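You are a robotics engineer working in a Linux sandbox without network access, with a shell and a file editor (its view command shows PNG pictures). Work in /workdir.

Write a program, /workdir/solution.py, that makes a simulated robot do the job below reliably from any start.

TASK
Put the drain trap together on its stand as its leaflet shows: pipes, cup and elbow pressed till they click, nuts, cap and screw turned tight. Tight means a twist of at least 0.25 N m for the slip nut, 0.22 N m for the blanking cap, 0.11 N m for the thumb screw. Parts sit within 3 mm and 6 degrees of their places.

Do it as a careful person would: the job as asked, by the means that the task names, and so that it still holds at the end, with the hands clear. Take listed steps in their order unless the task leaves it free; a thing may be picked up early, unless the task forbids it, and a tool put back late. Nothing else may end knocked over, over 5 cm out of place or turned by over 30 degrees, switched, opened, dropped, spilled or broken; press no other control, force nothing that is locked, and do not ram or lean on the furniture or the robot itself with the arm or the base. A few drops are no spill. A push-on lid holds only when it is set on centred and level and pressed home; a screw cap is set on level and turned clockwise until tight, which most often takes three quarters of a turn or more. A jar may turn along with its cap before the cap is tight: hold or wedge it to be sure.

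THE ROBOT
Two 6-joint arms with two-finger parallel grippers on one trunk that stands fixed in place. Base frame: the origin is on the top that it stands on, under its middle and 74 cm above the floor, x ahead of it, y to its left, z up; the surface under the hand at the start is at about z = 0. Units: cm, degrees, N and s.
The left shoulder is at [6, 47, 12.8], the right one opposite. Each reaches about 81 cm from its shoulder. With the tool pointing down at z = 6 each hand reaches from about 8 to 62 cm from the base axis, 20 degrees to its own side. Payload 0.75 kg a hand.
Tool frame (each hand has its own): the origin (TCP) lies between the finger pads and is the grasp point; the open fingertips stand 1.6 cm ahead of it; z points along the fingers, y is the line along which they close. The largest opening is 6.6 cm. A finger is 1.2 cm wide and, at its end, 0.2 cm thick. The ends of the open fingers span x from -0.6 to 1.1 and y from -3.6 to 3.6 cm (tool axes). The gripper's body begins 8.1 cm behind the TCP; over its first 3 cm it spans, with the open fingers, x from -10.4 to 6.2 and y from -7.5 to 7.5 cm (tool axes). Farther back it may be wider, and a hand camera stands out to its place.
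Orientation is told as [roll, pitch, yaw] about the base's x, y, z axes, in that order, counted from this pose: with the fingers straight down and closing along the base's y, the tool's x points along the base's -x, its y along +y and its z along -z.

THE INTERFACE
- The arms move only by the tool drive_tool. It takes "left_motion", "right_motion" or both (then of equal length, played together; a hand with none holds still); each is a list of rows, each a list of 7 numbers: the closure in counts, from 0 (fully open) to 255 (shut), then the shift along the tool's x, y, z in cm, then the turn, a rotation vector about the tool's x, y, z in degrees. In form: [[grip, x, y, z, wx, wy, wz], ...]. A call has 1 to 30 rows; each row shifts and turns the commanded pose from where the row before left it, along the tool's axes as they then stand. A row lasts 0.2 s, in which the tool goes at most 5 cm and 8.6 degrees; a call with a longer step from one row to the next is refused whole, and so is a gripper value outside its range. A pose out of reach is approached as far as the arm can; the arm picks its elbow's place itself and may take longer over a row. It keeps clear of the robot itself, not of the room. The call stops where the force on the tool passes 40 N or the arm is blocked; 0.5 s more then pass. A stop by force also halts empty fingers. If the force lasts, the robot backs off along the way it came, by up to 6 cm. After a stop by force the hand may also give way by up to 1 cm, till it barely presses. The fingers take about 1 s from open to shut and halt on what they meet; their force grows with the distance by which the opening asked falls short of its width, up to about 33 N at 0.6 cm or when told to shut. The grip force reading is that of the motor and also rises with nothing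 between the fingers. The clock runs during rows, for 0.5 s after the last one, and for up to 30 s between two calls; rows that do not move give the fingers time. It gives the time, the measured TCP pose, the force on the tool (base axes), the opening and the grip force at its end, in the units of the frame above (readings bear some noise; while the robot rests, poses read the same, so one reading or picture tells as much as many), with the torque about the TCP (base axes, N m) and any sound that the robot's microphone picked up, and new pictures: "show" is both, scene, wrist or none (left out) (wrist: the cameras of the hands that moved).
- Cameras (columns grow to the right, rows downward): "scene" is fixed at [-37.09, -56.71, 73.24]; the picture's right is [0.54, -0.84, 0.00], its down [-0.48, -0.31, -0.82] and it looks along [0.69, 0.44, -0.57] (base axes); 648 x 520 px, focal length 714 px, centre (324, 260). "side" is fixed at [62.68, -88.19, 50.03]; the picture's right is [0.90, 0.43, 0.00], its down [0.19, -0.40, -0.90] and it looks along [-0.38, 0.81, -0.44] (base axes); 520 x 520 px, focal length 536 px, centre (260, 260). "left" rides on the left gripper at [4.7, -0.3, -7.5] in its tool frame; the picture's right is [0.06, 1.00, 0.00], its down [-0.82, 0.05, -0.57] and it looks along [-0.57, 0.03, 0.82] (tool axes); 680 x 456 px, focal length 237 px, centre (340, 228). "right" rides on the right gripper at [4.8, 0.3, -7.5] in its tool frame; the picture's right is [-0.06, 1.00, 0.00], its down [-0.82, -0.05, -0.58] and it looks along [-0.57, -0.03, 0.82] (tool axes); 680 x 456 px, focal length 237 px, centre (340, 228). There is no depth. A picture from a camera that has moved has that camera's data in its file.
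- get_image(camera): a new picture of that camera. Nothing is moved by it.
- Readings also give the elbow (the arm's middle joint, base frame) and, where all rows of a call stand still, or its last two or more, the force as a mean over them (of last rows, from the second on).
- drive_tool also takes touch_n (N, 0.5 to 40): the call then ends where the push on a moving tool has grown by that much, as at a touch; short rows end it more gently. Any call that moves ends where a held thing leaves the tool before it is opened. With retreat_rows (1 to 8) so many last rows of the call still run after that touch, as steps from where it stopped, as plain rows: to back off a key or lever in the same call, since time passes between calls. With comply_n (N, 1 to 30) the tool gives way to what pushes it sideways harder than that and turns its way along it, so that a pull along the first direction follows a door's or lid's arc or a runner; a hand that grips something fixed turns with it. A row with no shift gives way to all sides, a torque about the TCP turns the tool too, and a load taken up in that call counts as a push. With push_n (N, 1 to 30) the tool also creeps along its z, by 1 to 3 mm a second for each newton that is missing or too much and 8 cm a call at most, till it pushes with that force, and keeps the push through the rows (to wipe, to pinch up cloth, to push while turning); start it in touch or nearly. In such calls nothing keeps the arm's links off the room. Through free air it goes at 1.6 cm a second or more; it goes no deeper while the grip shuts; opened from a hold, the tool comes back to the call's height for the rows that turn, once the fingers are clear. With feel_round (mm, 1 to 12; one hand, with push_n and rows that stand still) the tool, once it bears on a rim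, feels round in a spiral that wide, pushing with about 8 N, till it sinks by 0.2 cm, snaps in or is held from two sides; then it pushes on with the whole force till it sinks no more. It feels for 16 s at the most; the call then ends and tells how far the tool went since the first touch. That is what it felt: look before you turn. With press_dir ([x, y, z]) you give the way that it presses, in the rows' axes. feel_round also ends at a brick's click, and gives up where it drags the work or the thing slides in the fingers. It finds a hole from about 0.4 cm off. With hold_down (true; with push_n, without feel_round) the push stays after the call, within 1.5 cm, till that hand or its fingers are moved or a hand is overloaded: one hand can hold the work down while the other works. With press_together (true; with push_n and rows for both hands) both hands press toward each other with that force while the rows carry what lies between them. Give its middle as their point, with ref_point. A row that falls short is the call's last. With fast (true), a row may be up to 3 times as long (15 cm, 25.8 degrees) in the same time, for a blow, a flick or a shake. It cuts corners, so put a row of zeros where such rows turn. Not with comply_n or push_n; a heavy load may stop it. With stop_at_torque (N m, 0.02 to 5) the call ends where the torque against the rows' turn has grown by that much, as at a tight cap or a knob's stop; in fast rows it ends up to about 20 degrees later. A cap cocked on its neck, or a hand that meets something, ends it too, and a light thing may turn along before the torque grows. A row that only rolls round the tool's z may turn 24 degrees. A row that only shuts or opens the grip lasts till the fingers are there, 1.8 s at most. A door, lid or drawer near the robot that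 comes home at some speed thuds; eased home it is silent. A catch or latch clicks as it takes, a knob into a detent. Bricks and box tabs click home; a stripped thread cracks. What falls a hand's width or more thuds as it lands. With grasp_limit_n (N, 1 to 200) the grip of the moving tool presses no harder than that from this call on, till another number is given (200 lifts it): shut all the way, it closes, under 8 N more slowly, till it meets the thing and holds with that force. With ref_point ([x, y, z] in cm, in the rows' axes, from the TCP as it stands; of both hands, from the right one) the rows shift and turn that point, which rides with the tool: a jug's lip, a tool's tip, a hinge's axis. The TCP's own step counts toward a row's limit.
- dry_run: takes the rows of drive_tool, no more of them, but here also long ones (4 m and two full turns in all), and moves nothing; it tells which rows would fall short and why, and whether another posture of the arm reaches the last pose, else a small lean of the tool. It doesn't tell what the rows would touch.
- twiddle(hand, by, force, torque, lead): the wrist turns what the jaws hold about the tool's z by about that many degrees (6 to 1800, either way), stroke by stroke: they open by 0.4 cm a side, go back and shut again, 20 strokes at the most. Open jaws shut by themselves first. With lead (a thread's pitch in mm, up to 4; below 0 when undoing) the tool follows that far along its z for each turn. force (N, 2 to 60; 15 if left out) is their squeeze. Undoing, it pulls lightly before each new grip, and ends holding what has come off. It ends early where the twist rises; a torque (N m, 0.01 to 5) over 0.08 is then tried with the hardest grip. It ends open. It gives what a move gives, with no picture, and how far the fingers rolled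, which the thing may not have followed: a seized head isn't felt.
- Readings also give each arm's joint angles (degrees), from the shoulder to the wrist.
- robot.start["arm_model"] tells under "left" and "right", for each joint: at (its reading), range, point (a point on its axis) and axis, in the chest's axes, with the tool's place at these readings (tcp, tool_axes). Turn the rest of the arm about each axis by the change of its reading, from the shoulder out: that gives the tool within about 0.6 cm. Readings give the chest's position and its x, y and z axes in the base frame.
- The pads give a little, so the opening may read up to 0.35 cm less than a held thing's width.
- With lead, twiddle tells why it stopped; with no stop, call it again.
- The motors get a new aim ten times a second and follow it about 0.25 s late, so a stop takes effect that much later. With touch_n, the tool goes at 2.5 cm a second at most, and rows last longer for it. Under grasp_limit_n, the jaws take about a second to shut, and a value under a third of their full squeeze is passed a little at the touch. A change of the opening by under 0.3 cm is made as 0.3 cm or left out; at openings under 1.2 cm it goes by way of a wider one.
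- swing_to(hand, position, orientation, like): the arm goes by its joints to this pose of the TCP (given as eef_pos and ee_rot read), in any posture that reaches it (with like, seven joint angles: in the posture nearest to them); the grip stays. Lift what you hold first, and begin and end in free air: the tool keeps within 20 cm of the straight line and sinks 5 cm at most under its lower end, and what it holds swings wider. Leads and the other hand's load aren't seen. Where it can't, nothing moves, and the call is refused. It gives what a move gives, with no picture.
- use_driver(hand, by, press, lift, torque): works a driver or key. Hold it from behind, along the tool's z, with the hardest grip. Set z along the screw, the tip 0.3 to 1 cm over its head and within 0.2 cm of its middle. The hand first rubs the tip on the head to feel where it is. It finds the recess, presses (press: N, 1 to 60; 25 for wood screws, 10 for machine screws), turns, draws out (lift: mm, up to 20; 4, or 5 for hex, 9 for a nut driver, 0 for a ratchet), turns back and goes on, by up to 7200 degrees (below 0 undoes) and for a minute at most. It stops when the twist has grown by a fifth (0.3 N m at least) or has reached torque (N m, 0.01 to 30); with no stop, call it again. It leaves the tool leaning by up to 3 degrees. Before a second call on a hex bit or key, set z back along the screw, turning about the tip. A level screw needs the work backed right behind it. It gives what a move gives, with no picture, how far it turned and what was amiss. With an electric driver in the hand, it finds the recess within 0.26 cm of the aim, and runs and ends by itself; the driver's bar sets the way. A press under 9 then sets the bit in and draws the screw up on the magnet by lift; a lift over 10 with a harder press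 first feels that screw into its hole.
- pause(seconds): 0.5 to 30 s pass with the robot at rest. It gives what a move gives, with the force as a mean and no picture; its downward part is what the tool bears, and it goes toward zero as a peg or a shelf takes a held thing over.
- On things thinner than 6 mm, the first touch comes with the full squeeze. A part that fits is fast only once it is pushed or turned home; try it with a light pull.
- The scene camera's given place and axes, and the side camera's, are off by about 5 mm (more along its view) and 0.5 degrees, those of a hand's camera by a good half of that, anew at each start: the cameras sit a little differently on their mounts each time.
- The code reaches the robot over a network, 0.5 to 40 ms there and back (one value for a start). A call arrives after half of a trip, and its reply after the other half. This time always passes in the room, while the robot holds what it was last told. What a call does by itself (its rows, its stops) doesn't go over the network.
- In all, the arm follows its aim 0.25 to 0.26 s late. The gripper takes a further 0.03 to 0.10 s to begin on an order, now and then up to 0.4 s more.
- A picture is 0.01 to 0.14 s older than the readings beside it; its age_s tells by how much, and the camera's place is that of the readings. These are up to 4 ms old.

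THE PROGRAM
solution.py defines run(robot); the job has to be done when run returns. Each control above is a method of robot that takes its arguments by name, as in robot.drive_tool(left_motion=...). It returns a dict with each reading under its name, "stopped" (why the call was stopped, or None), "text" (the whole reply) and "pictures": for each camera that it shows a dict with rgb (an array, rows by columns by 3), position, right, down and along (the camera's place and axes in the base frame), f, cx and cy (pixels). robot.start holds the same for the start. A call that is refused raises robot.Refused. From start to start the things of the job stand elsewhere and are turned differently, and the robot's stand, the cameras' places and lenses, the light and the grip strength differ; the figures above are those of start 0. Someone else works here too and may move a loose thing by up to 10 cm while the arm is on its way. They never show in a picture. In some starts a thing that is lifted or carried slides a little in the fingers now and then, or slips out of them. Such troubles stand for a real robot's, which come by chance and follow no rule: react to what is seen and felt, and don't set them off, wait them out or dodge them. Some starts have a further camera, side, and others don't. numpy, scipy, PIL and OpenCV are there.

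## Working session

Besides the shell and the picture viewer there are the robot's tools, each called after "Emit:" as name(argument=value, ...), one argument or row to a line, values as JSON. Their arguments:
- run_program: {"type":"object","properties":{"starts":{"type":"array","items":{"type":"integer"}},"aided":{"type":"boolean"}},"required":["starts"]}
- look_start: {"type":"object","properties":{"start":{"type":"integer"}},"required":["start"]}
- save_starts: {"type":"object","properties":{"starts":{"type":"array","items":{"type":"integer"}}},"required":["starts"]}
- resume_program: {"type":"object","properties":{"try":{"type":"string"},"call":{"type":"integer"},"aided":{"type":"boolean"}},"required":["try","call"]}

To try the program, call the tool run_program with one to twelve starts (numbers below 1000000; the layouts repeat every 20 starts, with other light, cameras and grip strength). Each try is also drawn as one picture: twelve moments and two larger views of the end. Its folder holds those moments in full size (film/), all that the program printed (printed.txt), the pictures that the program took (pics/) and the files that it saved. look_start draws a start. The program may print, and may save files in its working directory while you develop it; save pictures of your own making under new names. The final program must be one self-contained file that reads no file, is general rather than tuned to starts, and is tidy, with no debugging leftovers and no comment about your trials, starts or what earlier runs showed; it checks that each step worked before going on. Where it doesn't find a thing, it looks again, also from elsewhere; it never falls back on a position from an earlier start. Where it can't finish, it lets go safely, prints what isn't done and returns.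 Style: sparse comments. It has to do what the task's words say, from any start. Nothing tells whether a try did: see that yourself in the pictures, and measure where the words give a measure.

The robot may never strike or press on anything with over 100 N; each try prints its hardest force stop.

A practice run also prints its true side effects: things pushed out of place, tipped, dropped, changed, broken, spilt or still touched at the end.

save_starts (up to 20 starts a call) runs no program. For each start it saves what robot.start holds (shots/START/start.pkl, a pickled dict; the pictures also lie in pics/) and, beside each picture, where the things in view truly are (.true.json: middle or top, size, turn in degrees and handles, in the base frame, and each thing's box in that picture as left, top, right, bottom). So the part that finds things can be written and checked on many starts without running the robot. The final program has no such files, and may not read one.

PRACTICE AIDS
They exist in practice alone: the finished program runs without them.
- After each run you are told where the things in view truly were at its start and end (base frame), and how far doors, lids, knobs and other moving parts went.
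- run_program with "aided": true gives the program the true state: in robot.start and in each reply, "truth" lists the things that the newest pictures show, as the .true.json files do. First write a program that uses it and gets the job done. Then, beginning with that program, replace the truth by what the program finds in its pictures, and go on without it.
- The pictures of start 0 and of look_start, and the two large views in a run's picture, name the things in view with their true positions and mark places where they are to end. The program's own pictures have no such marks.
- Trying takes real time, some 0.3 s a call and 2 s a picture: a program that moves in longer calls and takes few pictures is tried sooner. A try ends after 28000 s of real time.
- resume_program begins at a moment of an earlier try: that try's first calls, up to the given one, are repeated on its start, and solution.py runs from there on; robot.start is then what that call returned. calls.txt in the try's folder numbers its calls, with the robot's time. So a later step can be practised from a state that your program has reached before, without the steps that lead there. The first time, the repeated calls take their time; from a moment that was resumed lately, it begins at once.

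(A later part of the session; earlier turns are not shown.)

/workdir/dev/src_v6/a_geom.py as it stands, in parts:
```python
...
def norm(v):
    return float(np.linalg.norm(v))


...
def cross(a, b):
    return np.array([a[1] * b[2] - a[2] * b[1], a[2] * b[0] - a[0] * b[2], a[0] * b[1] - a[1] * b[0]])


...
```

```bash
cd /workdir; for s in 0 5 13 14 15 16 17; do echo "== $s"; python3 dev/tl.py 038_start$s 0 9999 | tr '\n' ' ' | sed 's/\[[a-z ]*\] \[/[/g' | sed -E 's/[0-9]+C:[^ ]* ([0-9]+L)/\1/g' | cut -c1-2000; echo; done
```

```text
== 0
 [branch washer] 141<r SNAP> 143L:13.0/-103/t0  [long pipe] 201<r SNAP> 203S:12.0/-45/t0  [short pipe]  [blanking cap] 421<l POP> 422<l SNAP>  [pipe seal]  [pipe seal]  [slip nut] 519<r POP> 520<r SNAP> 545<r POP>  [slip nut] 569<r SNAP>  [slip nut]  [slip nut] 823<r SNAP> 824<r POP> 825C:18.1/-15/t0 829L:13.1/-104/t0 845<r SNAP> 849L:13.0/-103/t0  [waste cup] 891E:18.4/-90/t0 893E:17.9/-90/t0 902<r SNAP> 903<r POP> 904E:16.2/-89/t0 918<r SNAP>  [outlet elbow]  [waste gasket] 1028<r POP>  [waste flange] 1056<r SNAP> 1057<r POP> 1177L:13.1/-104/t1 1179L:13.2/-104/t1 1180L:13.1/-104/t1 1184L:13.1/-104/t0 1202L:13.1/-124/t2 1206L:13.1/-124/t0 1222L:13.1/-150/t0 1242L:13.2/157/t1 1246L:13.1/157/t0 1261L:13.1/133/t1 1265L:13.1/133/t0 1281L:13.2/75/t2 1285L:13.1/74/t0 1300L:13.1/-171/t1 1304L:13.1/-171/t0 1332L:13.1/40/t1 1336L:13.1/-156/t2 1357L:13.1/92/t0 1384L:13.2/-152/t2 1388L:13.1/-152/t0 1402L:13.2/-39/t3 1406L:13.1/-39/t0 1430L:13.1/139/t0 1449L:13.1/-105/t1 1453L:13.1/-105/t0 

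== 5
 [branch washer] 151<r SNAP> 153L:13.0/0/t0  [long pipe] 217<r SNAP> 219S:12.0/-16/t0  [short pipe]  [blanking cap]  [pipe seal]  [pipe seal]  [slip nut]  [slip nut]  [slip nut]  [slip nut] 757<r POP> 758<r SNAP> 759<r SNAP> 760<r POP> 761L:13.3/0/t1 765L:13.1/0/t0 781<l SNAP> 785L:13.0/0/t0  [waste cup] 833E:18.1/-90/t0 837E:17.8/-90/t0 853<r POP> 854<r SNAP> 855<r SNAP> 856<r POP> 857E:16.2/-90/t1 857S:12.0/-16/t1 859<r SNAP> 861E:16.2/-90/t0 861S:12.0/-16/t0  [outlet elbow] 894<r POP> 895<r SNAP>  [waste gasket]  [waste flange] 1068<r POP> 1069<r SNAP> 1080<l POP> 1083L:13.0/-6/t2 1088L:13.1/-6/t0 1116L:13.0/-6/t0 1162L:13.0/-32/t2 1166L:13.1/-12/t0 1174L:13.1/-63/t1 1178L:13.1/31/t1 1190L:13.1/-46/t1 1194L:13.1/-46/t0 1206L:13.2/176/t2 1210L:13.1/177/t0 1222L:13.2/63/t3 1226L:13.1/64/t0 1238L:13.1/-70/t2 1242L:13.1/-8/t1 1252L:13.1/-9/t0 1280L:13.2/-144/t2 1284L:13.1/-142/t1 1292L:13.1/125/t0 1296L:13.1/179/t2 1306L:13.1/70/t1 1310L:13.2/76/t2 1322L:13.1/-25/t3 1326L:13.1/72/t1 1340L:13.1/-126/t4 1358L:13.1/-111/t1 1371L:13.1/-154/t4 1374<l POP> 1375L:13.1/-113/t2 1383L:13.1/-111/t0 1385C:18.3/19/t0 1417<l SNAP> 1418<l POP> 1421L:13.0/-111/t0 1463L:13.1/-175/t4 1467L:13.2/-166/t4 1476L:13.2/124/t3 1480L:13.1/131/t0 

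== 13
 [branch washer] 136<r SNAP> 138L:13.0/-45/t0  [long pipe] 201S:12.5/-65/t2 205S:12.1/-69/t0 216<r SNAP> 220S:12.0/-74/t0  [short pipe]  [blanking cap]  [pipe seal]  [pipe seal] 477<l POP> 504<r SNAP> 508L:13.0/-41/t0 534<l POP> 561<r SNAP>  [slip nut]  [slip nut]  [slip nut]  [slip nut] 888<r SNAP> 889<r POP> 890C:18.1/-151/t0 894C:18.0/-151/t0 907<r SNAP>  [waste cup] 963E:18.1/-89/t0 965E:18.0/-89/t0 994<r SNAP> 995<r POP> 996E:16.3/-89/t0 996S:12.1/-74/t0 1013<r SNAP> 1017E:16.2/-89/t0 1017S:12.0/-74/t0  [outlet elbow]  [waste gasket]  [waste flange] 1193<r POP> 1216L:13.0/-43/t2 1221L:13.1/-42/t0 1249L:13.0/-42/t0 1357L:13.1/-105/t1 1361L:13.1/-104/t0 1377L:13.4/13/t2 

== 14
 [branch washer] 160<r SNAP> 162L:13.0/-48/t0  [long pipe] 219<r SNAP> 221S:12.0/-1/t0  [short pipe]  [blanking cap] 431<l POP> 432<l SNAP>  [pipe seal] 457<r POP> 459S:12.1/-3/t0  [pipe seal] 475<r SNAP> 479S:12.0/1/t0 515<l POP> 517L:13.1/-58/t0  [slip nut] 542<r SNAP> 546L:13.0/-60/t0 581<r POP> 583S:12.2/0/t5 588S:12.1/0/t0  [slip nut] 606<r SNAP> 610S:12.0/0/t0  [slip nut]  [slip nut] 797<r SNAP> 799C:18.0/-114/t0  [waste cup] 847E:18.0/-90/t1 857<r SNAP> 858<r POP> 859E:16.3/-90/t0 859S:12.1/0/t0 873<r SNAP> 877E:16.2/-90/t0 877S:12.0/0/t0  [outlet elbow]  [waste gasket]  [waste flange] 1050<r POP> 1051L:13.2/-61/t2 1056L:13.1/-61/t0 1069L:13.1/-65/t1 1074L:13.1/-64/t0 1099L:13.0/-64/t0 1165L:13.1/-85/t1 1169L:13.1/-85/t0 1181L:13.1/-90/t3 1185L:13.1/38/t1 1201L:13.2/13/t1 1205L:13.1/12/t0 1221L:13.1/-60/t1 1225L:13.2/-179/t1 1235L:13.1/109/t1 1239L:13.3/-144/t1 1250L:13.1/-160/t3 1254L:13.1/-124/t0 1264L:13.0/-122/t0 1285<r SNAP> 1291<r POP, POP> 1292L:13.0/-172/t0 1294<r SNAP, SNAP> 1295<r POP> 1296L:13.1/-138/t0 1304L:13.1/171/t1 1309L:13.1/171/t0 1330<r SNAP> 1334L:13.0/171/t0 1343<r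 POP> 1344L:13.0/162/t0 1346<r SNAP> 1357<r POP> 1358L:13.0/136/t0 1360<r SNAP> 1361<r POP> 1369<r SNAP> 1381<r POP> 1382<r SNAP> 1384<r POP> 1385L:13.0/50/t0 1386<r SNAP> 1392<r POP> 1393<r SNAP> 1396<r POP> 1397L:13.0/10/t0 1399<r SNAP> 1406<r POP> 1409L:13.1/-46/t1 1414L:13.1/-47/t0 1429<r SNAP> 1433L:13.0/-46/t0 1442<r POP> 1445L:13.1/-102/t1 1450L:13.1/-102/t0 1476<r SNAP> 1480L:13.0/-102/t0 1488<r POP> 1491L:13.0/-115/t0 1493<r SNAP> 1500<r POP> 1503L:13.1/-167/t0 

== 15
 [branch washer] 150<r SNAP> 152L:13.0/30/t0  [long pipe] 210<r SNAP> 212S:12.0/42/t0  [short pipe]  [blanking cap]  [pipe seal]  [pipe seal]  [slip nut]  [slip nut]  [slip nut]  [slip nut] 769<r SNAP> 770<r POP> 771L:13.2/30/t1 775L:13.1/30/t0 786<r SNAP> 790L:13.0/30/t0  [waste cup] 831E:18.4/-89/t0 836E:18.2/-89/t1 838E:17.8/-89/t0 846<r SNAP> 847<r POP> 848E:16.2/-89/t0 850<r SNAP> 869<r POP> 870<r SNAP>  [outlet elbow] 890<r POP> 891<r SNAP>  [waste gasket] 992<r THUD>  [waste flange] 1162<r POP, POP> 1163<r SNAP> 1164<r POP> 1167<r SNAP> 1294L:13.1/26/t3 1298E:16.4/-89/t2 1298L:13.3/67/t7 1298S:12.2/43/t2 1314C:18.2/33/t3 1314E:16.2/-89/t0 1314L:13.2/58/t3 1314S:12.0/43/t0 1318L:13.1/61/t0 1334L:13.1/46/t1 1338L:13.1/46/t0 1354L:13.2/37/t4 1358L:13.1/38/t0 1373L:13.2/-40/t3 1391L:13.1/-59/t0 1407L:13.2/145/t3 1425L:13.1/127/t0 1436L:13.1/123/t0 1458L:13.2/-124/t2 1462L:13.1/-122/t0 1478L:13.1/-13/t2 1482L:13.1/-13/t0 

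== 16
 [branch washer] 162<r SNAP> 164L:13.0/-105/t0  [long pipe] 207<r SNAP> 209S:12.0/33/t0  [short pipe]  [blanking cap] 402<l POP> 404L:13.1/-104/t0  [pipe seal] 416<r SNAP> 420L:13.0/-102/t0  [pipe seal] 479<l POP> 480<l SNAP> 502<l POP> 504L:13.1/-101/t0 532<r SNAP> 536L:13.0/-100/t0 665<l POP> 668L:13.2/-99/t4 673L:13.1/-99/t0  [slip nut] 689<r SNAP> 693L:13.0/-96/t0  [slip nut]  [slip nut]  [slip nut] 1026<r SNAP> 1027<r POP> 1028L:13.1/-97/t1 1032L:13.1/-97/t0 1041<r SNAP> 1045L:13.0/-97/t0  [waste cup] 1091E:17.8/-89/t1 1102<r SNAP> 1104E:16.2/-89/t0  [outlet elbow]  [waste gasket]  [waste flange] 1275<r POP> 1301L:13.1/-97/t0 

== 17
 [branch washer] 157<r SNAP> 159L:13.0/46/t0  [long pipe] 215S:12.6/-121/t2 219S:12.1/-118/t0 233<r SNAP> 237S:12.0/-120/t0  [short pipe]  [blanking cap] 435<l POP> 436<l SNAP>  [pipe seal]  [pipe seal]  [slip nut] 529<r POP> 530<r SNAP> 551<r POP> 556<r SNAP> 573<r POP> 575S:12.1/-120/t0 604<r SNAP> 606<r POP> 651<r SNAP> 653S:12.0/-120/t0  [slip nut]  [slip nut]  [slip nut] 855<r SNAP> 856<r POP> 857C:18.0/-46/t0 859<r SNAP>  [waste cup] 907<r POP> 908<r SNAP> 966E:18.5/-90/t0 969E:17.9/-90/t0 976<r SNAP> 978E:16.2/-90/t0  [outlet elbow]  [waste gasket]  [waste flange] 1195<r POP> 1215L:13.0/37/t0 1220L:13.1/37/t0 1246L:13.0/37/t0 1262<r POP> 1286L:13.0/2/t1 1290L:13.0/2/t0 1302L:13.0/-1/t0 1320L:13.0/-6/t1 1324L:13.2/170/t2 1339L:13.1/77/t1 1343L:13.1/76/t0 1359L:13.4/-113/t2 1363L:13.1/-112/t0 1379L:13.3/33/t1 1383L:13.1/34/t0 
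```

```bash
cd /workdir; cat dev/harness.py; cat src/e_kin.py; ls runs/038_start7
```

```text
# ================= development harness
import pickle,json,glob,time,traceback
np.set_printoptions(precision=2,suppress=True,linewidth=200)
CAP=[2200]
class Timeout(Exception): pass
class Spy:
    def __init__(s,robot,n=0):
        s.r,s.n,s.start,s.Refused,s.t,s.truth=robot,n,robot.start,robot.Refused,0,None
    def __getattr__(s,name):
        def call(**k):
            s.n+=1
            if s.t>CAP[0]: raise Timeout()
            try: r=getattr(s.r,name)(**k)
            except s.Refused as e: LOG.write('   #%d %s REFUSED %s\n'%(s.n,name,str(e)[:300]));raise
            s.t=r.get('t',s.t)
            if r.get('truth'):
                s.truth=r['truth']
                if name=='get_image': pickle.dump((s.n,s.t,[(t['name'],t['centre'],t.get('yaw'),t.get('tilt')) for t in s.truth]),TRUTH);TRUTH.flush()
            if name in('drive_tool','swing_to'):
                h='left' if 'left_motion' in k or k.get('hand')=='left' else 'right'
                pickle.dump(dict(n=s.n,t=s.t,h=h,name=name,rows=len(k.get(h+'_motion',[])),text=r['text'] if 'heard' in r['text'] or r['stopped'] else '',**{a:r.get(h+'_'+a) for a in('eef_pos','ee_rot','wrist_force','mean force','torque','finger_gap','finger_force')}),CALLS);CALLS.flush()
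            o={a:b for a,b in k.items() if 'motion' not in a and a not in('hand','seconds','stop_at_torque','press_dir','show','grasp_limit_n','position','orientation','like')}
            extra=[l for l in r.get('text','').split('\n') if not l.startswith(('left_','right_','t:','chest')) and 'joints allow a turn' not in l and not l.startswith('stops so far')]
            if name!='get_image' and (extra or o): LOG.write('   #%d t%.0f %s %s: %s\n'%(s.n,s.t,name,o or '',' | '.join(extra).replace('; the commanded pose is now the measured one','')[:500]));LOG.flush()
            return r
        return call
LOG=open('log.txt','w');TRUTH=open('truth.pkl','wb');CALLS=open('calls.pkl','wb');VIEWS=open('views.pkl','wb');JOB=[None]
def note(*words):
    out=[];rec={}
    if isinstance(words[-1],Part):
        tell(JOB[0],words[-1],' '.join('%.0f'%w if isinstance(w,float) else str(w) for w in words[:-1]))
        if words[0]=='step': LOG.write('== step done %s at t %.0f cpu %.0f\n'%(words[-1].name,JOB[0].robot.t,time.process_time()))
        return
    for w in words:
        if isinstance(w,View): rec['view']=w;out.append('sure %.2f'%getattr(w,'sure',0))
        elif isinstance(w,Fit): rec['fit']=w;out.append('score %.2f n%d'%(w.score,w.count))
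        elif isinstance(w,dict) and 'text' in w: out.append('F %s %s'%(w['left_finger_force'],w['right_finger_force']))
        elif isinstance(w,np.ndarray) and w.shape==(6,) and words[0]!='snug': out.append('%s %s'%(w[:3].round(2),(w[3:]/DEG).round(1)))
        elif isinstance(w,(float,np.floating)): out.append('%.2f'%w)
        else: out.append(str(w))
    job=JOB[0];LOG.write('#%d '%job.robot.n+' '.join(out)+'\n');LOG.flush()
    if 'view' in rec:
        v=rec['view'];pickle.dump(dict(n=job.robot.n,words=[w for w in words if isinstance(w,str)],png=cv2.imencode('.jpg',v.rgb,[1,95,cv2.IMWRITE_JPEG_SAMPLING_FACTOR,cv2.IMWRITE_JPEG_SAMPLING_FACTOR_444])[1],arm=v.arm.name,wood=v.arm.wood,T=v.T,free=np.packbits(v.free),f=v.f,c=v.c,sure=getattr(v,'sure',0),
            fit=rec['fit'].T if 'fit' in rec else None,score=rec['fit'].score if 'fit' in rec else 0,tools={a.name:(a.tool,a.gap) for a in job.arms},parts=[(p.T,p.done,p.placed,p.in_hand) for p in job.parts]),VIEWS);VIEWS.flush()
def checkpoint(job,tag):
    keep=lambda d:{k:v for k,v in d.items() if k not in('robot','held','sounds')}
    st={k:v for k,v in job.robot.start.items() if k!='truth'}
    if not os.path.exists('start.pkl'): pickle.dump(st,open('start.pkl','wb'))
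    pickle.dump(dict(n=job.robot.n,arms=[keep(a.__dict__) for a in job.arms],held=[job.parts.index(a.held) if a.held else None for a in job.arms],
        parts=[{k:v for k,v in p.__dict__.items() if k in STATE} for p in job.parts],base=job.fixed[-1][1]@inv(job.fixed[-1][0].at)),open('ck_%s.pkl'%tag,'wb'))
    LOG.write('== checkpoint %s at call %d, t %.0f, cpu %.0f\n'%(tag,job.robot.n,job.robot.t,time.process_time()));LOG.flush()
STATE=('T','in_hand','done','placed','clicked')
def begin(robot,make,resume=None):
    spy=Spy(robot)
    if resume:
        run_,tag=resume;ck=pickle.load(open('/workdir/runs/%s/ck_%s.pkl'%(run_,tag),'rb'));spy.start=pickle.load(open('/workdir/runs/%s/start.pkl'%run_,'rb'))
    job=JOB[0]=make(spy)
    if resume:
        spy.n=ck['n']
        for a,d,h in zip(job.arms,ck['arms'],ck['held']): a.__dict__.update({'adrift':True,**d});a.held=None if h is None else job.parts[h]
        for p,d in zip(job.parts,ck['parts']): p.__dict__.update({k:v for k,v in d.items() if k!='seat' or d['done']})
        feet=[rod(a.shoulder*[1,1,0],a.shoulder*[1,1,.2],11) for a in job.arms]
        job.fixed=job.fixed+place([rod((0,0,0),(0,0,12),7),rod((0,0,6),(-22,0,60),4)]+feet,ck['base'])
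    return job
def truth_of(s):
    out=[]
    for f in glob.glob(f'/workdir/shots/{s%20}/pics/*.true.json'):
        j=json.load(open(f))
        for t in (j if isinstance(j,list) else j['things']):
            if not any(o['name']==t['name'] and o['centre']==t['centre'] for o in out): out.append(t)
    by={t['name']:np.array(t['centre']) for t in out}
    c=(by['waste gasket']-[-3.5,20,0] if 'waste gasket' in by else by['trap stand'])*[1,1,0]
    return [dict(t,centre=np.array(t['centre'])-c) for t in out],c
START=int(os.getcwd().split('start')[-1].split('_')[0]) if 'start' in os.getcwd() else int(os.environ.get('START',7))
def tell(job,part,tag=''):
    c=truth_of(START)[1]
    held=next((a for a in job.arms if a.held is part),None)
    if tag.startswith('!') and job.robot.truth and held: job.robot.get_image(camera=held.name)
    T=held.tool@part.in_hand if held else part.T
    ts=[dict(t,centre=t['centre']-c) for t in job.robot.truth or [] if t['name']==part.name]
    if tag.startswith('found') and not any(p.placed for p in job.parts): ts=ts or [t for t in truth_of(START)[0] if t['name']==part.name]+ts
    if tag.startswith('found'): ts=[t for t in truth_of(START)[0] if t['name']==part.name]
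    if T is None: return note('TRUE',tag,part.name,'unknown',*[t['centre'] for t in ts],'')
    if not ts: return note('TRUE',tag,part.name,'believed',T[:3,3],'')
    t=min(ts,key=lambda t:norm(t['centre']-T[:3,3]))
    note('TRUE',tag,part.name,t['centre'],'tilt',t['tilt'],'yaw',t['yaw'],'believed',T[:3,3],'tilt %.0f'%(angle(T[:3,2],EZ)/DEG)+(' yaw %.1f'%(math.atan2(T[1,0],T[0,0])/DEG) if len(part.spins)==1 else ''))
MOVES=open('moves.pkl','wb');_follow=Arm.follow
def _logged(self,path,rest=0,**o):
    e=dict(arm=self.name,n=self.robot.n,q0=self.q.copy(),aim0=self.aim.copy(),slack=self.slack.copy(),path=np.asarray(path)-self.state[:6],rest=rest,o=o,adrift=self.adrift,t0=self.robot.t)
    r=_follow(self,path,rest,**o);e.update(q1=self.q.copy(),aim1=self.aim.copy(),t1=self.robot.t,stopped=r['stopped'],force=self.force,torque=r[self.name+'_torque']);pickle.dump(e,MOVES);MOVES.flush();return r
Arm.follow=_logged
def guarded(f):
    def run(robot):
        try: f(robot)
        except Timeout: print('TIMEOUT; open:',[p.name for p in JOB[0].parts if not p.finished()])
        except Exception: t=traceback.format_exc();LOG.write(t[-900:]);LOG.flush();print(t.strip().split('\n')[-1])
    return run


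# ---------------------------------------------------------------- arm kinematics

UPPER, FORE, WRIST = np.array([5.955, 0, 30.0]), 30.0, 19.98
LIMITS = np.array([(-75, 75), (-100, 68), (20, 138), (-170, 170), (-102, 123), (-171, 171)]) * DEG
DOWN = np.diag([-1.0, 1.0, -1.0])


def turns(axis, a):
    """Rotation matrices about one coordinate axis for an array of angles."""
    a = np.asarray(a, float)
    R = np.zeros(a.shape + (3, 3))
    i, j = (axis + 1) % 3, (axis + 2) % 3
    R[..., axis, axis] = 1
    R[..., i, i] = R[..., j, j] = np.cos(a)
    R[..., j, i] = np.sin(a)
    R[..., i, j] = -R[..., j, i]
    return R


def chain(shoulder, q):
    """Tool poses, elbows, wrists and joint axes for joint angles q (..., 6)."""
    q = np.asarray(q, float)
    pan = turns(2, q[..., 0])
    fore = pan @ turns(1, q[..., 1] + q[..., 2])
    rolled = fore @ turns(2, q[..., 3])
    R = rolled @ turns(1, q[..., 4]) @ turns(2, q[..., 5])
    elbow = shoulder + pan @ turns(1, q[..., 1]) @ UPPER
    wrist = elbow + FORE * fore[..., 2]
    T = np.zeros(q.shape[:-1] + (4, 4))
    T[..., :3, :3], T[..., :3, 3], T[..., 3, 3] = R, wrist + WRIST * R[..., 2], 1
    axes = np.stack([pan[..., 2], pan[..., 1], pan[..., 1], fore[..., 2], rolled[..., 1], R[..., 2]], -2)
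    return T, elbow, wrist, axes


def levers(shoulder, q, ahead):
    """The torque on each joint of a unit force that lifts a point of the tool's axis."""
    T, elbow, wrist, axes = chain(shoulder, q)
    pivots = np.stack(np.broadcast_arrays(shoulder, shoulder, elbow, wrist, wrist, wrist), -2)
    return np.cross(axes, (T[..., :3, 3] + ahead * T[..., :3, 2])[..., None, :] - pivots)[..., 2]


def jacobian(shoulder, q):
    T, elbow, wrist, axes = chain(shoulder, q)
    levers = T[:3, 3] - np.array([shoulder, shoulder, elbow, wrist, wrist, wrist])
    return np.c_[np.cross(axes, levers), axes].T


def solve(shoulder, T, flip=False):
    """Joint angles for tool poses T (..., 4, 4); beyond reach the elbow comes out under its limit."""
    w = T[..., :3, 3] - WRIST * T[..., :3, 2] - shoulder
    r, upper, lean = np.hypot(w[..., 0], w[..., 1]), norm(UPPER), math.atan2(UPPER[0], UPPER[2])
    bend = np.arccos(np.clip((r * r + w[..., 2] ** 2 - upper ** 2 - FORE ** 2) / (2 * upper * FORE), -1, 1))
    q0 = np.arctan2(w[..., 1], w[..., 0])
    q1 = np.arctan2(r, w[..., 2]) - np.arctan2(FORE * np.sin(bend), upper + FORE * np.cos(bend)) - lean
    R = np.swapaxes(turns(2, q0) @ turns(1, q1 + bend + lean), -1, -2) @ T[..., :3, :3]
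    s = -1 if flip else 1
    return np.stack([q0, q1, bend + lean, np.arctan2(s * R[..., 1, 2], s * R[..., 0, 2]),
                     s * np.arccos(np.clip(R[..., 2, 2], -1, 1)), np.arctan2(s * R[..., 2, 1], -s * R[..., 2, 0])], -1)
calls.pkl
calls.txt
film
film.png
log.txt
moves.pkl
pics
printed.txt
solution.py
truth.pkl
views.pkl
```

```bash
cd /workdir; cat src/h_cell.py; sed -n 1,60p src/j_plan.py; cat src/d_hand.py
```

```text
# ---------------------------------------------------------------- both arms in the room

LINK = [Lathe([(0, -4), (r, -3), (r, n + 3), (0, n + 4)]) for r, n in ((3.8, 30.6), (3.6, 30.0))]


class Cell:
    """The arms, the parts and what is known of their places."""

    def __init__(self, robot):
        self.robot, self.parts = robot, make_parts()
        self.ears, self.landmarks, self.host = Ears(), LANDMARKS, None
        self.arms = [Arm(robot, hand, self.ears) for hand in HANDS]
        self.rng = np.random.default_rng(1)
        self.fixed = LANDMARKS + SCREENS + ROOM

    def other(self, arm):
        return self.arms[arm is self.arms[0]]

    def find_stand(self):
        pegged = [solid for name, T in PEGGED for solid in next(part for part in self.parts if part.name == name).solids(T)]
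        pictures = self.robot.start["pictures"]
        for attempt in range(4):
            views = [View(pictures[name]) for name in (("scene",), ("scene", "side"), HANDS, ("scene",))[attempt] if name in pictures]
            wide = 1 + attempt // 2
            fit = max((search(views, lambda view, T: view.edges(place_all(LANDMARKS + pegged, T), (), 6.0),
                              pose((31 + x, y, 0), turns(2, yaw * DEG)), spread((2.5, 2.5, 0.4), (0.4, 0.4, 2)), 2500, 1)
                       for x in range(-9 * wide, 9 * wide + 1, 6) for y in range(-12 * wide, 12 * wide + 1, 6)
                       for yaw in ((0,) if attempt < 3 else (-12, -6, 6, 12))), key=lambda fit: fit.score)
            if fit.score > 0.45:
                break
            pictures = {name: self.robot.get_image(camera=name)["pictures"][name] for name in pictures}
        else:
            raise Trouble("the trap's stand is not in view")
        yaw = math.atan2(fit.T[1, 0], fit.T[0, 0])
        base = inv(pose(fit.T[:3, 3] * [1, 1, 0], turns(2, yaw)))
        feet = [rod(arm.shoulder * [1, 1, 0], arm.shoulder * [1, 1, 0.2], 11) for arm in self.arms]
        self.fixed = self.fixed + place([rod((0, 0, 0), (0, 0, 12), 7), rod((0, 0, 6), (-22, 0, 60), 4)] + feet, base)
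        for arm in self.arms:
            arm.state[0], arm.state[6:9] = -yaw, apply(base, arm.shoulder)
            arm.learn_mount(pictures[arm.name])
            self.look(arm, pictures[arm.name])

    def arm_solids(self, arm, joints=None):
        joints = arm.joints if joints is None else joints
        _, elbow, wrist, _ = chain(arm.state[6:9], joints)
        tool = arm.forward(joints)
        links = [(link, pose(a, align(EZ, b - a))) for link, a, b in zip(LINK, (arm.state[6:9], elbow), (elbow, wrist))]
        return links + hand_solids(tool, arm.gap) + (arm.held.solids(tool @ arm.held.in_hand) if arm.held else [])

    def part_solids(self, but=()):
        held = [arm.held for arm in self.arms]
        return [solid for part in self.parts if part.T is not None and part not in but and part not in held for solid in part.solids()]

    def obstacles(self, arm=None, but=()):
        return self.fixed + self.part_solids(but) + (self.arm_solids(self.other(arm)) if arm else [])

    def free(self, arm, joints, solids, gap=None, loaded=True):
        """The clearance of the arm, and of what it holds, for each set of joint angles."""
        centres, radii = hand_balls(max(arm.gap, OPEN * (1 - arm.grip / 255)) if gap is None else gap)
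        if arm.held and loaded:
            skin = apply(arm.held.in_hand, arm.held.skin)
            centres, radii = np.vstack([centres, skin]), np.r_[radii, np.full(len(skin), 0.1)]
        T, elbow, wrist, _ = chain(arm.state[6:9], joints)
        s = np.linspace(0.17, 1, 6)[:, None]
        links = np.concatenate([wrist[:, None] + s * (elbow - wrist)[:, None], elbow[:, None] + s[:3] * (arm.state[6:9] - elbow)[:, None]], 1)
        return clearance(solids, np.concatenate([spread_over(T @ arm.tip(), centres), links], 1), np.r_[radii, np.full(9, 5.0)])

    def look(self, arm, picture=None):
        known = [part for part in self.parts if part.done or (part.placed and part is self.host)]
        others = self.arm_solids(self.other(arm))
        scene = self.landmarks + [solid for part in known for solid in part.solids()], SCREENS + self.part_solids(known) + others
        view = arm.look(*scene, picture)
        if 0 < view.sure < 0.35:
            before = arm.state, arm.doubt
            arm.loosen(5)
            again = arm.look(*scene, view.picture)
            if again.sure > max(view.sure + 0.12, 0.42):
                note("relocked", view.sure, again.sure, arm.state[6:9] - before[0][6:9])
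                view = again
            else:
                arm.state, arm.doubt = before
        view.arm, view.hidden_by, view.wood = arm, others, arm.wood
        return view

    def route(self, arm, goal, solids, margin=1.5):
        """Joint angles to go by, so that the arm gets to the goal clear of everything."""
        start = arm.joints
        ends = [(arm.forward(j), min(margin, float(self.free(arm, j[None], solids)[0]) - 0.15)) for j in (start, goal)]

        def passable(a, b):
            joints = np.linspace(a, b, int(np.abs((b - a) * [55, 55, 50, 25, 25, 12]).sum() / 2.0) + 3)
            T = arm.forward(joints)
            need = margin
            for end, least in ends:
                way = np.linalg.norm(T[:, :3, 3] - end[:3, 3], axis=1) + 5 * np.linalg.norm(T[:, :3, :3] - end[:3, :3], axis=(1, 2))
                need = np.minimum(need, least + 0.2 * np.maximum(way - 1, 0))
            return all((self.free(arm, joints[k], solids) >= need[k]).all() for k in (slice(2, None, 5), slice(None)) if len(joints[k]))

        if passable(start, goal):
            return [goal]
        before, after = [(start, [])], [(goal, [goal])]
        for k in range(70):
            for tree, rival in ((before, after), (after, before)):
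                if k < 5:
                    node, way = tree[0] if k < 2 else tree[-1]
                    via = arm.inverse(arm.within_reach(shifted(arm.forward(tree[0][0]), (4, 9, 15, 22, 30)[k] * EZ)))
                else:
                    node, way = tree[self.rng.integers(len(tree))]
                    via = node + self.rng.uniform(0, 0.7, 6) * (rival[-1][0] - node) + self.rng.normal(size=6) * [0.15, 0.15, 0.2, 0.3, 0.3, 0.4]
                if arm.room(via) < 0 or via[4] < 0.2 or not passable(node, via):
                    continue
                way = way + [via] if tree is before else [via] + way
                tree.append((via, way))
                for far, rest in sorted(rival, key=lambda entry: norm(entry[0] - via))[:6]:
                    if passable(via, far):
                        path = [start] + (way + rest if tree is before else rest + way)
                        for i in range(len(path) - 2, 0, -1):
                            if passable(path[i - 1], path[i + 1]):
                                del path[i]
                        return path[1:]
        raise Trouble("no free way for the %s arm" % arm.name)

    def travel(self, arm, T, but=(), more=()):
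        arm.fix_aim()
        goal, arm.slack = arm.inverse(T), 0.5 * arm.slack
        if arm.room(goal) < -3 * DEG:
            raise Trouble("out of reach")
        path, was = [], arm.joints
        for via in self.route(arm, goal, self.obstacles(arm, but) + list(more)):
            poses = arm.forward(np.linspace(was, via, 9))
            way, turn = np.sum([apart(A, B) for A, B in zip(poses, poses[1:])], 0)
            path += list(was + eased(int(max(way / 2.8, turn / (5.5 * DEG))) + 2)[:, None] * (via - was))
            was = via
        reply = arm.follow(path, rest=1)
        if reply["stopped"]:
            raise Trouble("the %s arm was stopped on its way: %s" % (arm.name, reply["stopped"]))

    def sight(self, point, distance, ahead=(12, 42), unlike=(), more=(), arms=None):
        """A picture of a point from about that distance, by the empty hand that gets the best view of it."""
        count, best = 900, (np.inf,)
        solids, screens = self.obstacles() + list(more), LANDMARKS + SCREENS + self.part_solids([p for p in self.parts if not p.done])
        for arm in arms or [arm for arm in self.arms if not arm.held]:
            a, b, tilt, forward = (self.rng.uniform(*span, count) * DEG for span in ((-180, 180), (-180, 180), (0, 40), ahead))
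            tools = np.tile(np.eye(4), (count, 1, 1))
            tools[:, :3, :3] = R = turns(2, a) @ turns(1, tilt) @ turns(2, b) @ DOWN
            rays = R[:, :, 2] * np.cos(forward)[:, None] - R[:, :, 0] * np.sin(forward)[:, None]
            far = distance * (1 + self.rng.uniform(0, 1, count) ** 2)
            tools[:, :3, 3] = point - far[:, None] * rays - R @ arm.mount[:3, 3]
            joints = arm.inverse(tools)
            room = np.minimum(arm.room(joints), joints[:, 4] - 0.3)
            cost = (3 * np.log(far / distance) + 3 * (np.arccos(-rays[:, 2]) - 0.5) ** 2 + np.exp(-np.maximum(room, 0) / (8 * DEG))
                    + 0.35 * np.linalg.norm((joints - arm.joints) * [2, 2, 2, 1, 1, 0.6], axis=1))
            for view in unlike:
                cost += np.exp((rays @ unit(point - view.eye) - 1) / 0.1)
            cost[(room < 2 * DEG) | (tools[:, 2, 3] < 6)] = np.inf
            spots = point + np.array([(0, 0, 0), (2, 2, 0), (2, -2, 0), (-2, 2, 0), (-2, -2, 0)]) * distance / 15
            for k in np.argsort(cost):
                if cost[k] < best[0] and self.free(arm, joints[k:k + 1], solids, OPEN)[0] > 1.7:
                    eye = point - far[k] * rays[k]
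                    value = cost[k] + 0.7 * (cast(screens, eye, spots - eye) < 0.8).sum()
                    if value < best[0]:
                        best = value, arm, tools[k]
        if len(best) == 1:
            raise Trouble("no hand gets a view")
        _, arm, T = best
        self.park(self.other(arm), more)
        arm.grip = 0
        self.travel(arm, T, more=more)
        return self.look(arm)

    def park(self, arm, more=()):
        T = pose(arm.state[6:9] + [25, -arm.side * 9, 13], turns(2, -arm.side * 0.5) @ DOWN)
        if apart(arm.tool, T)[0] > 3:
            self.travel(arm, T, more=more)


# ---------------------------------------------------------------- choosing grips

HAND_OVER, RELAY = 2.0, 3.5
SPREAD_OPEN = 1.5


def rate(cell, arm, tools, width, solids, worth=None, graze=0.0):
    """What tool poses cost for nearness to the joints' limits and to obstacles."""
    joints = arm.inverse(tools)
    room = np.minimum(arm.room(joints), joints[:, 4] - 0.25)
    cost = np.full(len(tools), np.inf)
    stretch = np.maximum(np.linalg.norm(tools[:, :3, 3] - WRIST * tools[:, :3, 2] - arm.state[6:9], axis=1) - 57, 0)
    use = (room > 0) & (True if worth is None else worth)
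    for w in np.unique(width[use]):
        k = np.flatnonzero(use & (width == w))
        free = cell.free(arm, joints[k], solids, min(w, OPEN), False) + graze
        cost[k] = np.where(free > 0, 0.6 * np.exp(-free / 0.25) + 0.8 * np.exp(-room[k] / (8 * DEG)) + (stretch[k] / 2.2) ** 2, np.inf)
    return cost


class Grips:
    """The ways to hold one part: tool poses in its frame, and what each costs from there to its seat."""

    def __init__(self, cell, part):
        self.cell, self.part = cell, part
        G = np.array([F @ pose((0, 0, 0.5 * abs(math.sin(tilt)) * bool(part.sink)), DOWN @ turns(1, tilt)) @ pose((0.11 * (0.1 - depth) - 0.12, 0, -depth))
                      for F, _, depth in part.holds for tilt in part.tilts])
        width = np.repeat([w for _, w, _ in part.holds], len(part.tilts))
        balls = np.array([[apply(T @ pose((0, 0, -back)), hand_balls(w + 0.5)[0]) for back in np.arange(6) * 0.6] for T, w in zip(G, width)])
        fits = clearance(part.solids(np.eye(4)), balls, hand_balls(0)[1]).min(1) > -0.02
        self.G, self.width = G[fits], width[fits]
        self.shallow = np.repeat([2 * max(depth - part.holds[0][2], 0) for _, _, depth in part.holds], len(part.tilts))[fits]
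        self.spun = np.array([pose(R=turns(2, a)) for a in part.spins])
        self.outlook = {arm: self.seat_costs(arm, self.G, self.width).min(1) + self.shallow for arm in cell.arms}
        self.fitter = min(cell.arms, key=lambda arm: self.outlook[arm].min())
        self.relay = RELAY + self.outlook[self.fitter].min()
        for _ in range(0 if part.sink else 2):
            self.outlook = {arm: np.minimum(self.outlook[arm], self.via(self.outlook[cell.other(arm)], self.outlook[arm])) for arm in cell.arms}

    def seat_costs(self, arm, G, width):
        """For each grip and spin, the cost of taking the part down onto its seat."""
        part, solids = self.part, self.cell.obstacles(but=[self.part])
        tools = (shifted(part.seat, (part.start + 0.25) * EZ) @ self.spun @ G[:, None]).reshape(-1, 4, 4)
        width, tilt = np.repeat(width, len(self.spun)), np.arccos(np.clip(-tools[:, 2, 2], -1, 1))
        cost = np.where(tilt < part.lean, 3.4 * tilt + 2.5 * (tilt / part.lean) ** 2, np.inf)
        if part.kind == "push":
            cost += np.linalg.norm(spread_over(tools, 0.8 * EZ[None])[:, 0, :2] - part.seat[:2, 3], axis=1) ** 2
        if part.slender and part.torque:
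            cost += 0.25 * (arm.inverse(tools)[:, 5] - LIMITS[5, 0])
        for share, T, lenient in ((1, tools, 5 * DEG), (0.5, shifted(tools, (part.lift - part.start) * EZ), 8 * DEG)):
            for k in np.flatnonzero(np.isfinite(cost)):
                leaned = arm.leaned(T[k])
                T[k], cost[k] = leaned, cost[k] + (apart(leaned, T[k])[1] / lenient) ** 2 * (1 if part.slender and part.torque else 3)
            cost += share * rate(self.cell, arm, T, width + 0.8, solids, cost < 14)
        return cost.reshape(len(G), -1)

    def meeting(self, G, width, among=slice(None)):
        """For a hand that holds the part by G, the cost of the other hand's coming to each grip and spin."""


# ---------------------------------------------------------------- the hand

# Points of one finger in tool axes, with y counted outward from its gripping face.
FINGER_EDGES = np.array([[(0.67, 0, 1.555), (0.0, 0, 1.535)], [(-0.18, 0.017, 1.26), (-2.37, 0.63, -4.77)],
                         [(0.96, -0.03, 1.49), (1.81, 1.84, -2.73)]])
FINGER_HULL = np.array([(0.85, 0, 1.58), (-0.15, 0, 1.55), (-2.7, 0.7, -5.7), (2.25, 2.4, -4.0), (1.95, 0.55, -3.85),
                        (2.55, 0.6, -5.9), (2.5, 7, -4.8), (-2.7, 7, -6.5)])


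def finger_points(points, gap, side):
    return (points + [0, gap / 2, 0]) * [1, side, 1]


def finger_edges(view, T):
    X, tangent = [], []
    for side in (-1, 1):
        for (a, b), n in zip(finger_points(FINGER_EDGES, view.gap, side), (10, 40, 30)):
            X.append(np.linspace(a, b, n))
            tangent.append(np.tile(unit(b - a), (n, 1)))
    X = np.concatenate(X)
    return apply(T, X), np.concatenate(tangent) @ T[:3, :3].T, np.ones(len(X))


def hand_view(picture, mount, tool, gap):
    view = View(picture, mount)
    for side in (-1, 1):
        hull = cv2.convexHull(np.rint(view.project(finger_points(FINGER_HULL, gap, side))[0]).astype(np.int32))
        cv2.fillConvexPoly(view.free, hull, 0)
        cv2.polylines(view.free, [hull], True, 0, 5)
    view.T = tool @ mount
    return view


# Sections of a finger: z, least and most x, least and most y.
SECTIONS = np.array([(1.56, -0.2, 0.85, 0, 0.2), (0.8, -0.45, 1.05, 0.03, 0.55), (0, -0.65, 1.25, 0.1, 0.85), (-1, -1, 1.45, 0.2, 1.3),
                     (-2, -1.4, 1.65, 0.3, 1.75), (-3.2, -1.8, 2.0, 0.4, 2.25), (-4.7, -2.4, 2.55, 0.55, 2.6), (-6.6, -2.4, 2.4, 0.55, 2.6)])
FINGER = np.array([(x, y, s[0]) for s in SECTIONS for x, y in ((s[1], s[3]), (s[2], s[3]), (s[1], s[4]), (s[2], s[4]),
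                                                               ((s[1] + s[2]) / 2, s[4]))])
FINGER_SOLIDS = {side: Hull(FINGER * [1, side, 1]) for side in (-1, 1)}
BODY_SOLIDS = [Box((-2.3, -7.6, -10.6), (2.3, 7.6, -7.6)), Box((-3.6, -2.6, -22), (2.6, 2.6, -10.6)), Box((2.3, -0.8, -9.3), (6.3, 0.8, -7.2)),
               Box((-12.3, -2.3, -15), (-3.6, 2.3, -9.9))]
BODY_BALLS = np.array([(x, y, -9.1, 2.0) for x in (-0.7, 0.7) for y in (-6.2, -4, -2, 0, 2, 4, 6.2)] + [
    (-9.2, 0, -12.4, 3.7), (-4.5, 0, -12.5, 2.4), (5.2, 0, -8.2, 1.3), (3.3, 0, -8.5, 1.1), (-0.7, 0, -12.5, 3.3), (0, 0, -16.5, 3.6),
    (0, 0, -20, 4.2)])


def hand_balls(gap):
    """Centres and radii, with a margin, of balls that cover the hand."""
    margin = 0.08 + 0.06 * (1.56 - FINGER[:, 2])
    return (np.vstack([finger_points(FINGER, gap, -1), finger_points(FINGER, gap, 1), BODY_BALLS[:, :3]]),
            np.r_[margin, margin, BODY_BALLS[:, 3] + 0.5])


def hand_solids(T, gap):
    return place(BODY_SOLIDS, T) + [(solid, T @ pose((0, side * gap / 2, 0))) for side, solid in FINGER_SOLIDS.items()]
```

```bash
cd /workdir; cat > dev/wm.py <<'E'
"""wm.py RUN a b: wrist-moment estimate of side force per call"""
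import sys,pickle,numpy as np,re
from scipy.spatial.transform import Rotation as Rt
def load(p):
    f=open(p,'rb');o=[]
    while 1:
        try:o.append(pickle.load(f))
        except Exception:return o
np.set_printoptions(precision=2,suppress=True,linewidth=200)
run=sys.argv[1];C=load(f'/workdir/runs/{run}/calls.pkl')
for a,b in zip(sys.argv[2::2],sys.argv[3::2]):
  p0=None
  for c in C:
    if int(a)<=c['n']<=int(b):
        R=Rt.from_euler('xyz',c['ee_rot'],degrees=True).as_matrix()@np.diag([-1,1,-1]);z=R[:,2]
        F=np.array(c['wrist_force']);Mw=np.array(c['torque'])+np.cross(z*.1998,F)
        side=np.cross(Mw,z)/.215
        tip=np.array(c['eef_pos'])+1.56*z;w=np.array(c['eef_pos'])-19.98*z
        if p0 is None:p0,w0=tip,w
        sh=np.array([6,47 if c['h']=='left' else -47,0]);u=(tip-sh)*[1,1,0];u/=np.linalg.norm(u);t=np.cross([0,0,1],u);B=np.array([u,t,[0,0,1]])
        print(c['n'],c['h'][0],'r%d'%c['rows'],'tip',B@(tip-p0),'wr',B@(w-w0),'F',(B@F).round(0),'side',(B@side)[:2].round(1),' '.join(re.findall('heard: (.*)',c['text'] or '')).upper())
  print()
E
python3 dev/wm.py 038_start7 847 854 1084 1094 1227 1234; python3 dev/wm.py 038_start18 872 880 1079 1088 1281 1290;  python3 dev/wm.py 038_start3 840 847 856 863 872 878
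```

```text
847 r r4 tip [0. 0. 0.] wr [0. 0. 0.] F [16.  1.  4.] side [14.1 -0.1] 
848 r r4 tip [-0.04 -0.06 -0.21] wr [-0.03 -0.12 -0.21] F [15.  2.  7.] side [12.6  1. ] 
849 r r3 tip [ 0.02 -0.03 -0.2 ] wr [-0.09  0.02 -0.2 ] F [ 0. -0.  1.] side [ 1.1 -0.1] 
850 r r3 tip [-0.11  0.17 -0.23] wr [-0.11 -0.01 -0.22] F [ 6. -1. 15.] side [ 5.  -2.4] 
851 r r1 tip [-0.11  0.22 -0.24] wr [-0.12 -0.05 -0.22] F [ 0. -2. 14.] side [ 0.8 -2.9] 
852 r r1 tip [-0.16  0.17 -0.33] wr [-0.18 -0.21 -0.31] F [10. -2. 23.] side [ 8.5 -3.7] SNAP
853 r r5 tip [-0.13 -0.13 -0.17] wr [-0.14 -0.12 -0.17] F [-6. -1. -4.] side [-5.1  0. ] 
854 r r2 tip [-0.11 -0.14 -0.14] wr [-0.17 -0.1  -0.14] F [-8. -1. -4.] side [-6.6 -0.3] 

1084 r r3 tip [0. 0. 0.] wr [0. 0. 0.] F [-2.  0.  1.] side [-2.5  0.2] 
1085 r r4 tip [ 0.   -0.02 -0.31] wr [ 0.32  0.01 -0.32] F [-15.   1.  -7.] side [-12.6   0.8] 
1086 r r3 tip [-0.07 -0.12 -0.42] wr [ 0.24 -0.07 -0.43] F [16.  1.  8.] side [13.6  0.1] 
1087 r r4 tip [-0.05  0.12 -0.45] wr [ 0.2  -0.1  -0.44] F [11.  0. 18.] side [ 9.  -1.5] 
1088 r r1 tip [-0.05  0.18 -0.44] wr [ 0.2  -0.15 -0.42] F [ 1. -1. 15.] side [ 0.7 -2.1] 
1089 r r1 tip [-0.12  0.12 -0.5 ] wr [ 0.21 -0.23 -0.48] F [-8. -1. 12.] side [-6.8 -2.4] 
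1090 r r1 tip [-0.14  0.05 -0.51] wr [ 0.17 -0.34 -0.49] F [11. -3. 30.] side [ 8.9 -5.2] 
1091 r r1 tip [-0.11 -0.03 -0.54] wr [ 0.13 -0.44 -0.52] F [12. -3. 36.] side [ 9.5 -5.5] 
1092 r r6 tip [-0.03 -0.2  -0.25] wr [ 0.11 -0.2  -0.25] F [-10.  -2.  -6.] side [-8.2 -0.8] 
1093 r r2 tip [-0.03 -0.18 -0.16] wr [ 0.08 -0.17 -0.16] F [-10.  -0.  -6.] side [-8.1  0.4] 
1094 r r6 tip [ 0.05 -0.23  4.02] wr [-2.53 -0.19  3.87] F [ 1. -1. -2.] side [ 0.2 -0.7] 

1227 r r4 tip [0. 0. 0.] wr [0. 0. 0.] F [-8. -2. -2.] side [-7.  -1.4] 
1228 r r3 tip [-0.1  -0.07  0.02] wr [ 0.09 -0.08  0.02] F [-11.   0.  -3.] side [-9.3  0.4] 
1229 r r3 tip [-0.17  0.23 -0.02] wr [ 0.1  -0.07 -0.01] F [-4. -1.  6.] side [-2.9 -1.6] 
1230 r r1 tip [-0.15  0.34 -0.04] wr [ 0.13 -0.08 -0.02] F [-4. -1. 11.] side [-3.  -2.2] 
1231 r r1 tip [-0.17  0.25 -0.2 ] wr [ 0.21 -0.23 -0.19] F [-6. -2. 12.] side [-4.5 -2.4] SNAP
1232 r r5 tip [-0.13 -0.09 -0.21] wr [ 0.18 -0.25 -0.21] F [ 2. -1. -1.] side [ 1.5 -0.5] 
1233 r r2 tip [-0.13 -0.09 -0.2 ] wr [ 0.18 -0.25 -0.2 ] F [ 0. -0. -1.] side [0.4 0.3] 
1234 r r6 tip [ 0.03 -0.12  3.98] wr [-2.48 -0.31  3.9 ] F [10.  0.  4.] side [ 9. -0.] 

873 r r4 tip [0. 0. 0.] wr [0. 0. 0.] F [12. -0.  4.] side [11.1  0.2] 
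874 r r4 tip [-0.07 -0.04 -0.48] wr [-0.1   0.11 -0.48] F [15. -1.  7.] side [13.5 -0.4] 
875 r r3 tip [-0.01 -0.08 -0.47] wr [ 0.05 -0.01 -0.47] F [-13.   0.  -4.] side [-11.4  -0.1] 
876 r r2 tip [-0.05 -0.11 -0.5 ] wr [ 0.04 -0.03 -0.5 ] F [ 5.  0. 13.] side [4.7 1.2] 
877 r r1 tip [-0.1  -0.14 -0.6 ] wr [ 0.04  0.1  -0.6 ] F [11.  0. 21.] side [9.6 1.2] SNAP
878 r r4 tip [-0.09 -0.13 -0.59] wr [ 0.03 -0.02 -0.59] F [5. 0. 1.] side [4.6 0. ] POP
879 r r2 tip [-0.1  -0.13 -0.58] wr [ 0.02 -0.03 -0.58] F [ 4. -0.  1.] side [ 3.7 -0.2] 
880 r r7 tip [-0.24 -0.16  3.55] wr [-0.03 -0.05  3.55] F [-15.   1.  -7.] side [-12.7   1.2] 

1079 l r4 tip [0. 0. 0.] wr [0. 0. 0.] F [17.  1.  8.] side [14.9  0.3] 
1080 l r4 tip [ 0.01  0.15 -0.54] wr [-0.03  0.3  -0.54] F [15. -1.  8.] side [13.5 -0.9] 
1081 l r3 tip [-0.13 -0.01 -0.53] wr [-0.13  0.07 -0.53] F [11.  2.  5.] side [10.   1.2] 
1082 l r5 tip [-0.19  0.08 -0.61] wr [-0.13  0.11 -0.61] F [ 7. -1. 18.] side [ 7.5 -1.2] 
1083 l r1 tip [-0.31  0.12 -0.62] wr [-0.17  0.15 -0.62] F [-0.  0. 13.] side [ 1.3 -0.2] 
1084 l r1 tip [-0.3   0.16 -0.68] wr [-0.14  0.16 -0.68] F [-3. -1. 18.] side [-0.7 -1.4] 
1085 l r1 tip [-0.34  0.16 -0.68] wr [-0.14  0.18 -0.68] F [ 1. -1. 23.] side [ 2.3 -1.1] 
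1086 l r1 tip [-0.29  0.14 -0.65] wr [-0.26  0.15 -0.65] F [3. 0. 6.] side [ 2.5 -0. ] 
1087 l r2 tip [-0.26  0.12 -0.42] wr [-0.32  0.13 -0.42] F [-3. -0. -4.] side [-2.9 -0. ] 
1088 l r2 tip [-0.25  0.11 -0.37] wr [-0.33  0.15 -0.37] F [-2.  1. -4.] side [-2.1  0.7] 

1281 l r3 tip [0. 0. 0.] wr [0. 0. 0.] F [12.  1.  4.] side [10.7  0.3] 
1282 l r4 tip [-0.02 -0.01 -0.63] wr [-0.06 -0.04 -0.63] F [15. -0.  7.] side [13.5 -0.5] 
1283 l r3 tip [ 0.02  0.04 -0.73] wr [-0.04 -0.02 -0.73] F [-10.  -0.  -5.] side [-9.  -0.5] 
1284 l r4 tip [ 0.04  0.03 -0.98] wr [ 0.05 -0.06 -0.98] F [12. -1. 20.] side [10.9 -0.8] 
1285 l r2 tip [-0.01  0.04 -0.98] wr [-0.07 -0.03 -0.98] F [12.  1. 22.] side [11.1  0.7] 
1286 l r1 tip [-0.14  0.08 -0.98] wr [-0.18 -0.06 -0.98] F [ 6. -0. 22.] side [ 7.3 -0.6] 
1287 l r1 tip [-0.06  0.08 -1.02] wr [-0.18 -0.09 -1.02] F [13. -2. 29.] side [12.6 -1.2] 
1288 l r1 tip [-0.24  0.05 -1.02] wr [-0.29 -0.13 -1.02] F [ 4. -1. 31.] side [ 6.1 -1.2] 
1289 l r6 tip [-0.23  0.06 -0.97] wr [-0.25 -0.01 -0.97] F [-5. -0. -3.] side [-4.9 -0. ] SNAP
1290 l r2 tip [-0.21  0.06 -0.92] wr [-0.27 -0.01 -0.92] F [-4. -1. -3.] side [-3.9 -0.2] 

840 r r3 tip [0. 0. 0.] wr [0. 0. 0.] F [14. -2.  4.] side [12.2 -0.6] 
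841 r r5 tip [-0.02 -0.03 -0.47] wr [-0.05 -0.21 -0.51] F [10. -0.  5.] side [8.6 0.3] 
842 r r5 tip [-0.14  0.01 -1.29] wr [ 0.01 -0.07 -1.3 ] F [-1. -0.  1.] side [-0.6  0.1] 
843 r r4 tip [-0.08  0.   -1.42] wr [ 0.01 -0.17 -1.45] F [ 7. -1. 14.] side [5.7 1.7] 
844 r r7 tip [-0.2  -0.16 -1.44] wr [-0.19  0.44 -1.31] F [ 6.  4. 15.] side [8.4 7. ] 
845 r r2 tip [-0.17 -0.15 -1.53] wr [-0.17  0.65 -1.37] F [18.  5. 23.] side [17.7  9.2] SNAP
846 r r9 tip [-0.12 -0.13 -1.44] wr [-0.19 -0.19 -1.46] F [-3. -0. -2.] side [-1.9 -1.3] POP

856 r r4 tip [0. 0. 0.] wr [0. 0. 0.] F [14.  0.  5.] side [12.2 -0. ] 
857 r r5 tip [-0.02  0.05 -0.6 ] wr [-0.11  0.15 -0.61] F [13.  0.  6.] side [11.7  0.2] 
858 r r3 tip [ 0.07  0.02 -0.62] wr [ 0.01  0.07 -0.62] F [-13.  -1.  -0.] side [-11.1  -1.1] 
859 r r2 tip [-0.01  0.05 -0.64] wr [-0.03 -0.14 -0.63] F [ 2. -1. 14.] side [ 3.1 -2.3] 
860 r r1 tip [-0.06  0.06 -0.65] wr [-0.   -0.15 -0.64] F [ 2. -1. 17.] side [ 2.7 -1.7] 
861 r r1 tip [-0.07  0.06 -0.75] wr [-0.01 -0.15 -0.74] F [10. -1. 24.] side [ 8.8 -2.5] SNAP
862 r r5 tip [-0.01 -0.01 -0.56] wr [-0.07 -0.07 -0.56] F [-7. -1. -4.] side [-6.4 -0.4] POP
863 r r2 tip [-0.01 -0.02 -0.55] wr [-0.06 -0.05 -0.55] F [-2.  0. -1.] side [-1.9  0.7] 

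872 r r4 tip [0. 0. 0.] wr [0. 0. 0.] F [15.  0.  6.] side [12.9 -0.3] 
873 r r4 tip [-0.07  0.13 -0.64] wr [ 0.04  0.02 -0.63] F [ 4. -0.  4.] side [ 2.7 -0.5] 
874 r r3 tip [ 0.09  0.04 -0.68] wr [ 0.17  0.   -0.68] F [-13.   0.  -6.] side [-11.6   0.4] 
875 r r2 tip [ 0.04  0.08 -0.71] wr [ 0.16 -0.04 -0.7 ] F [ 2. -1. 14.] side [ 3.4 -1.7] 
876 r r1 tip [ 0.02  0.1  -0.7 ] wr [ 0.13 -0.09 -0.69] F [ 8. -1. 18.] side [ 6.9 -2.6] SNAP
877 r r4 tip [-0.01  0.04 -0.68] wr [ 0.14 -0.07 -0.67] F [-6. -0. -4.] side [-4.7  0.3] POP
878 r r2 tip [-0.01  0.04 -0.65] wr [ 0.14 -0.07 -0.64] F [-5.  0. -4.] side [-4.3  0.4] 
```

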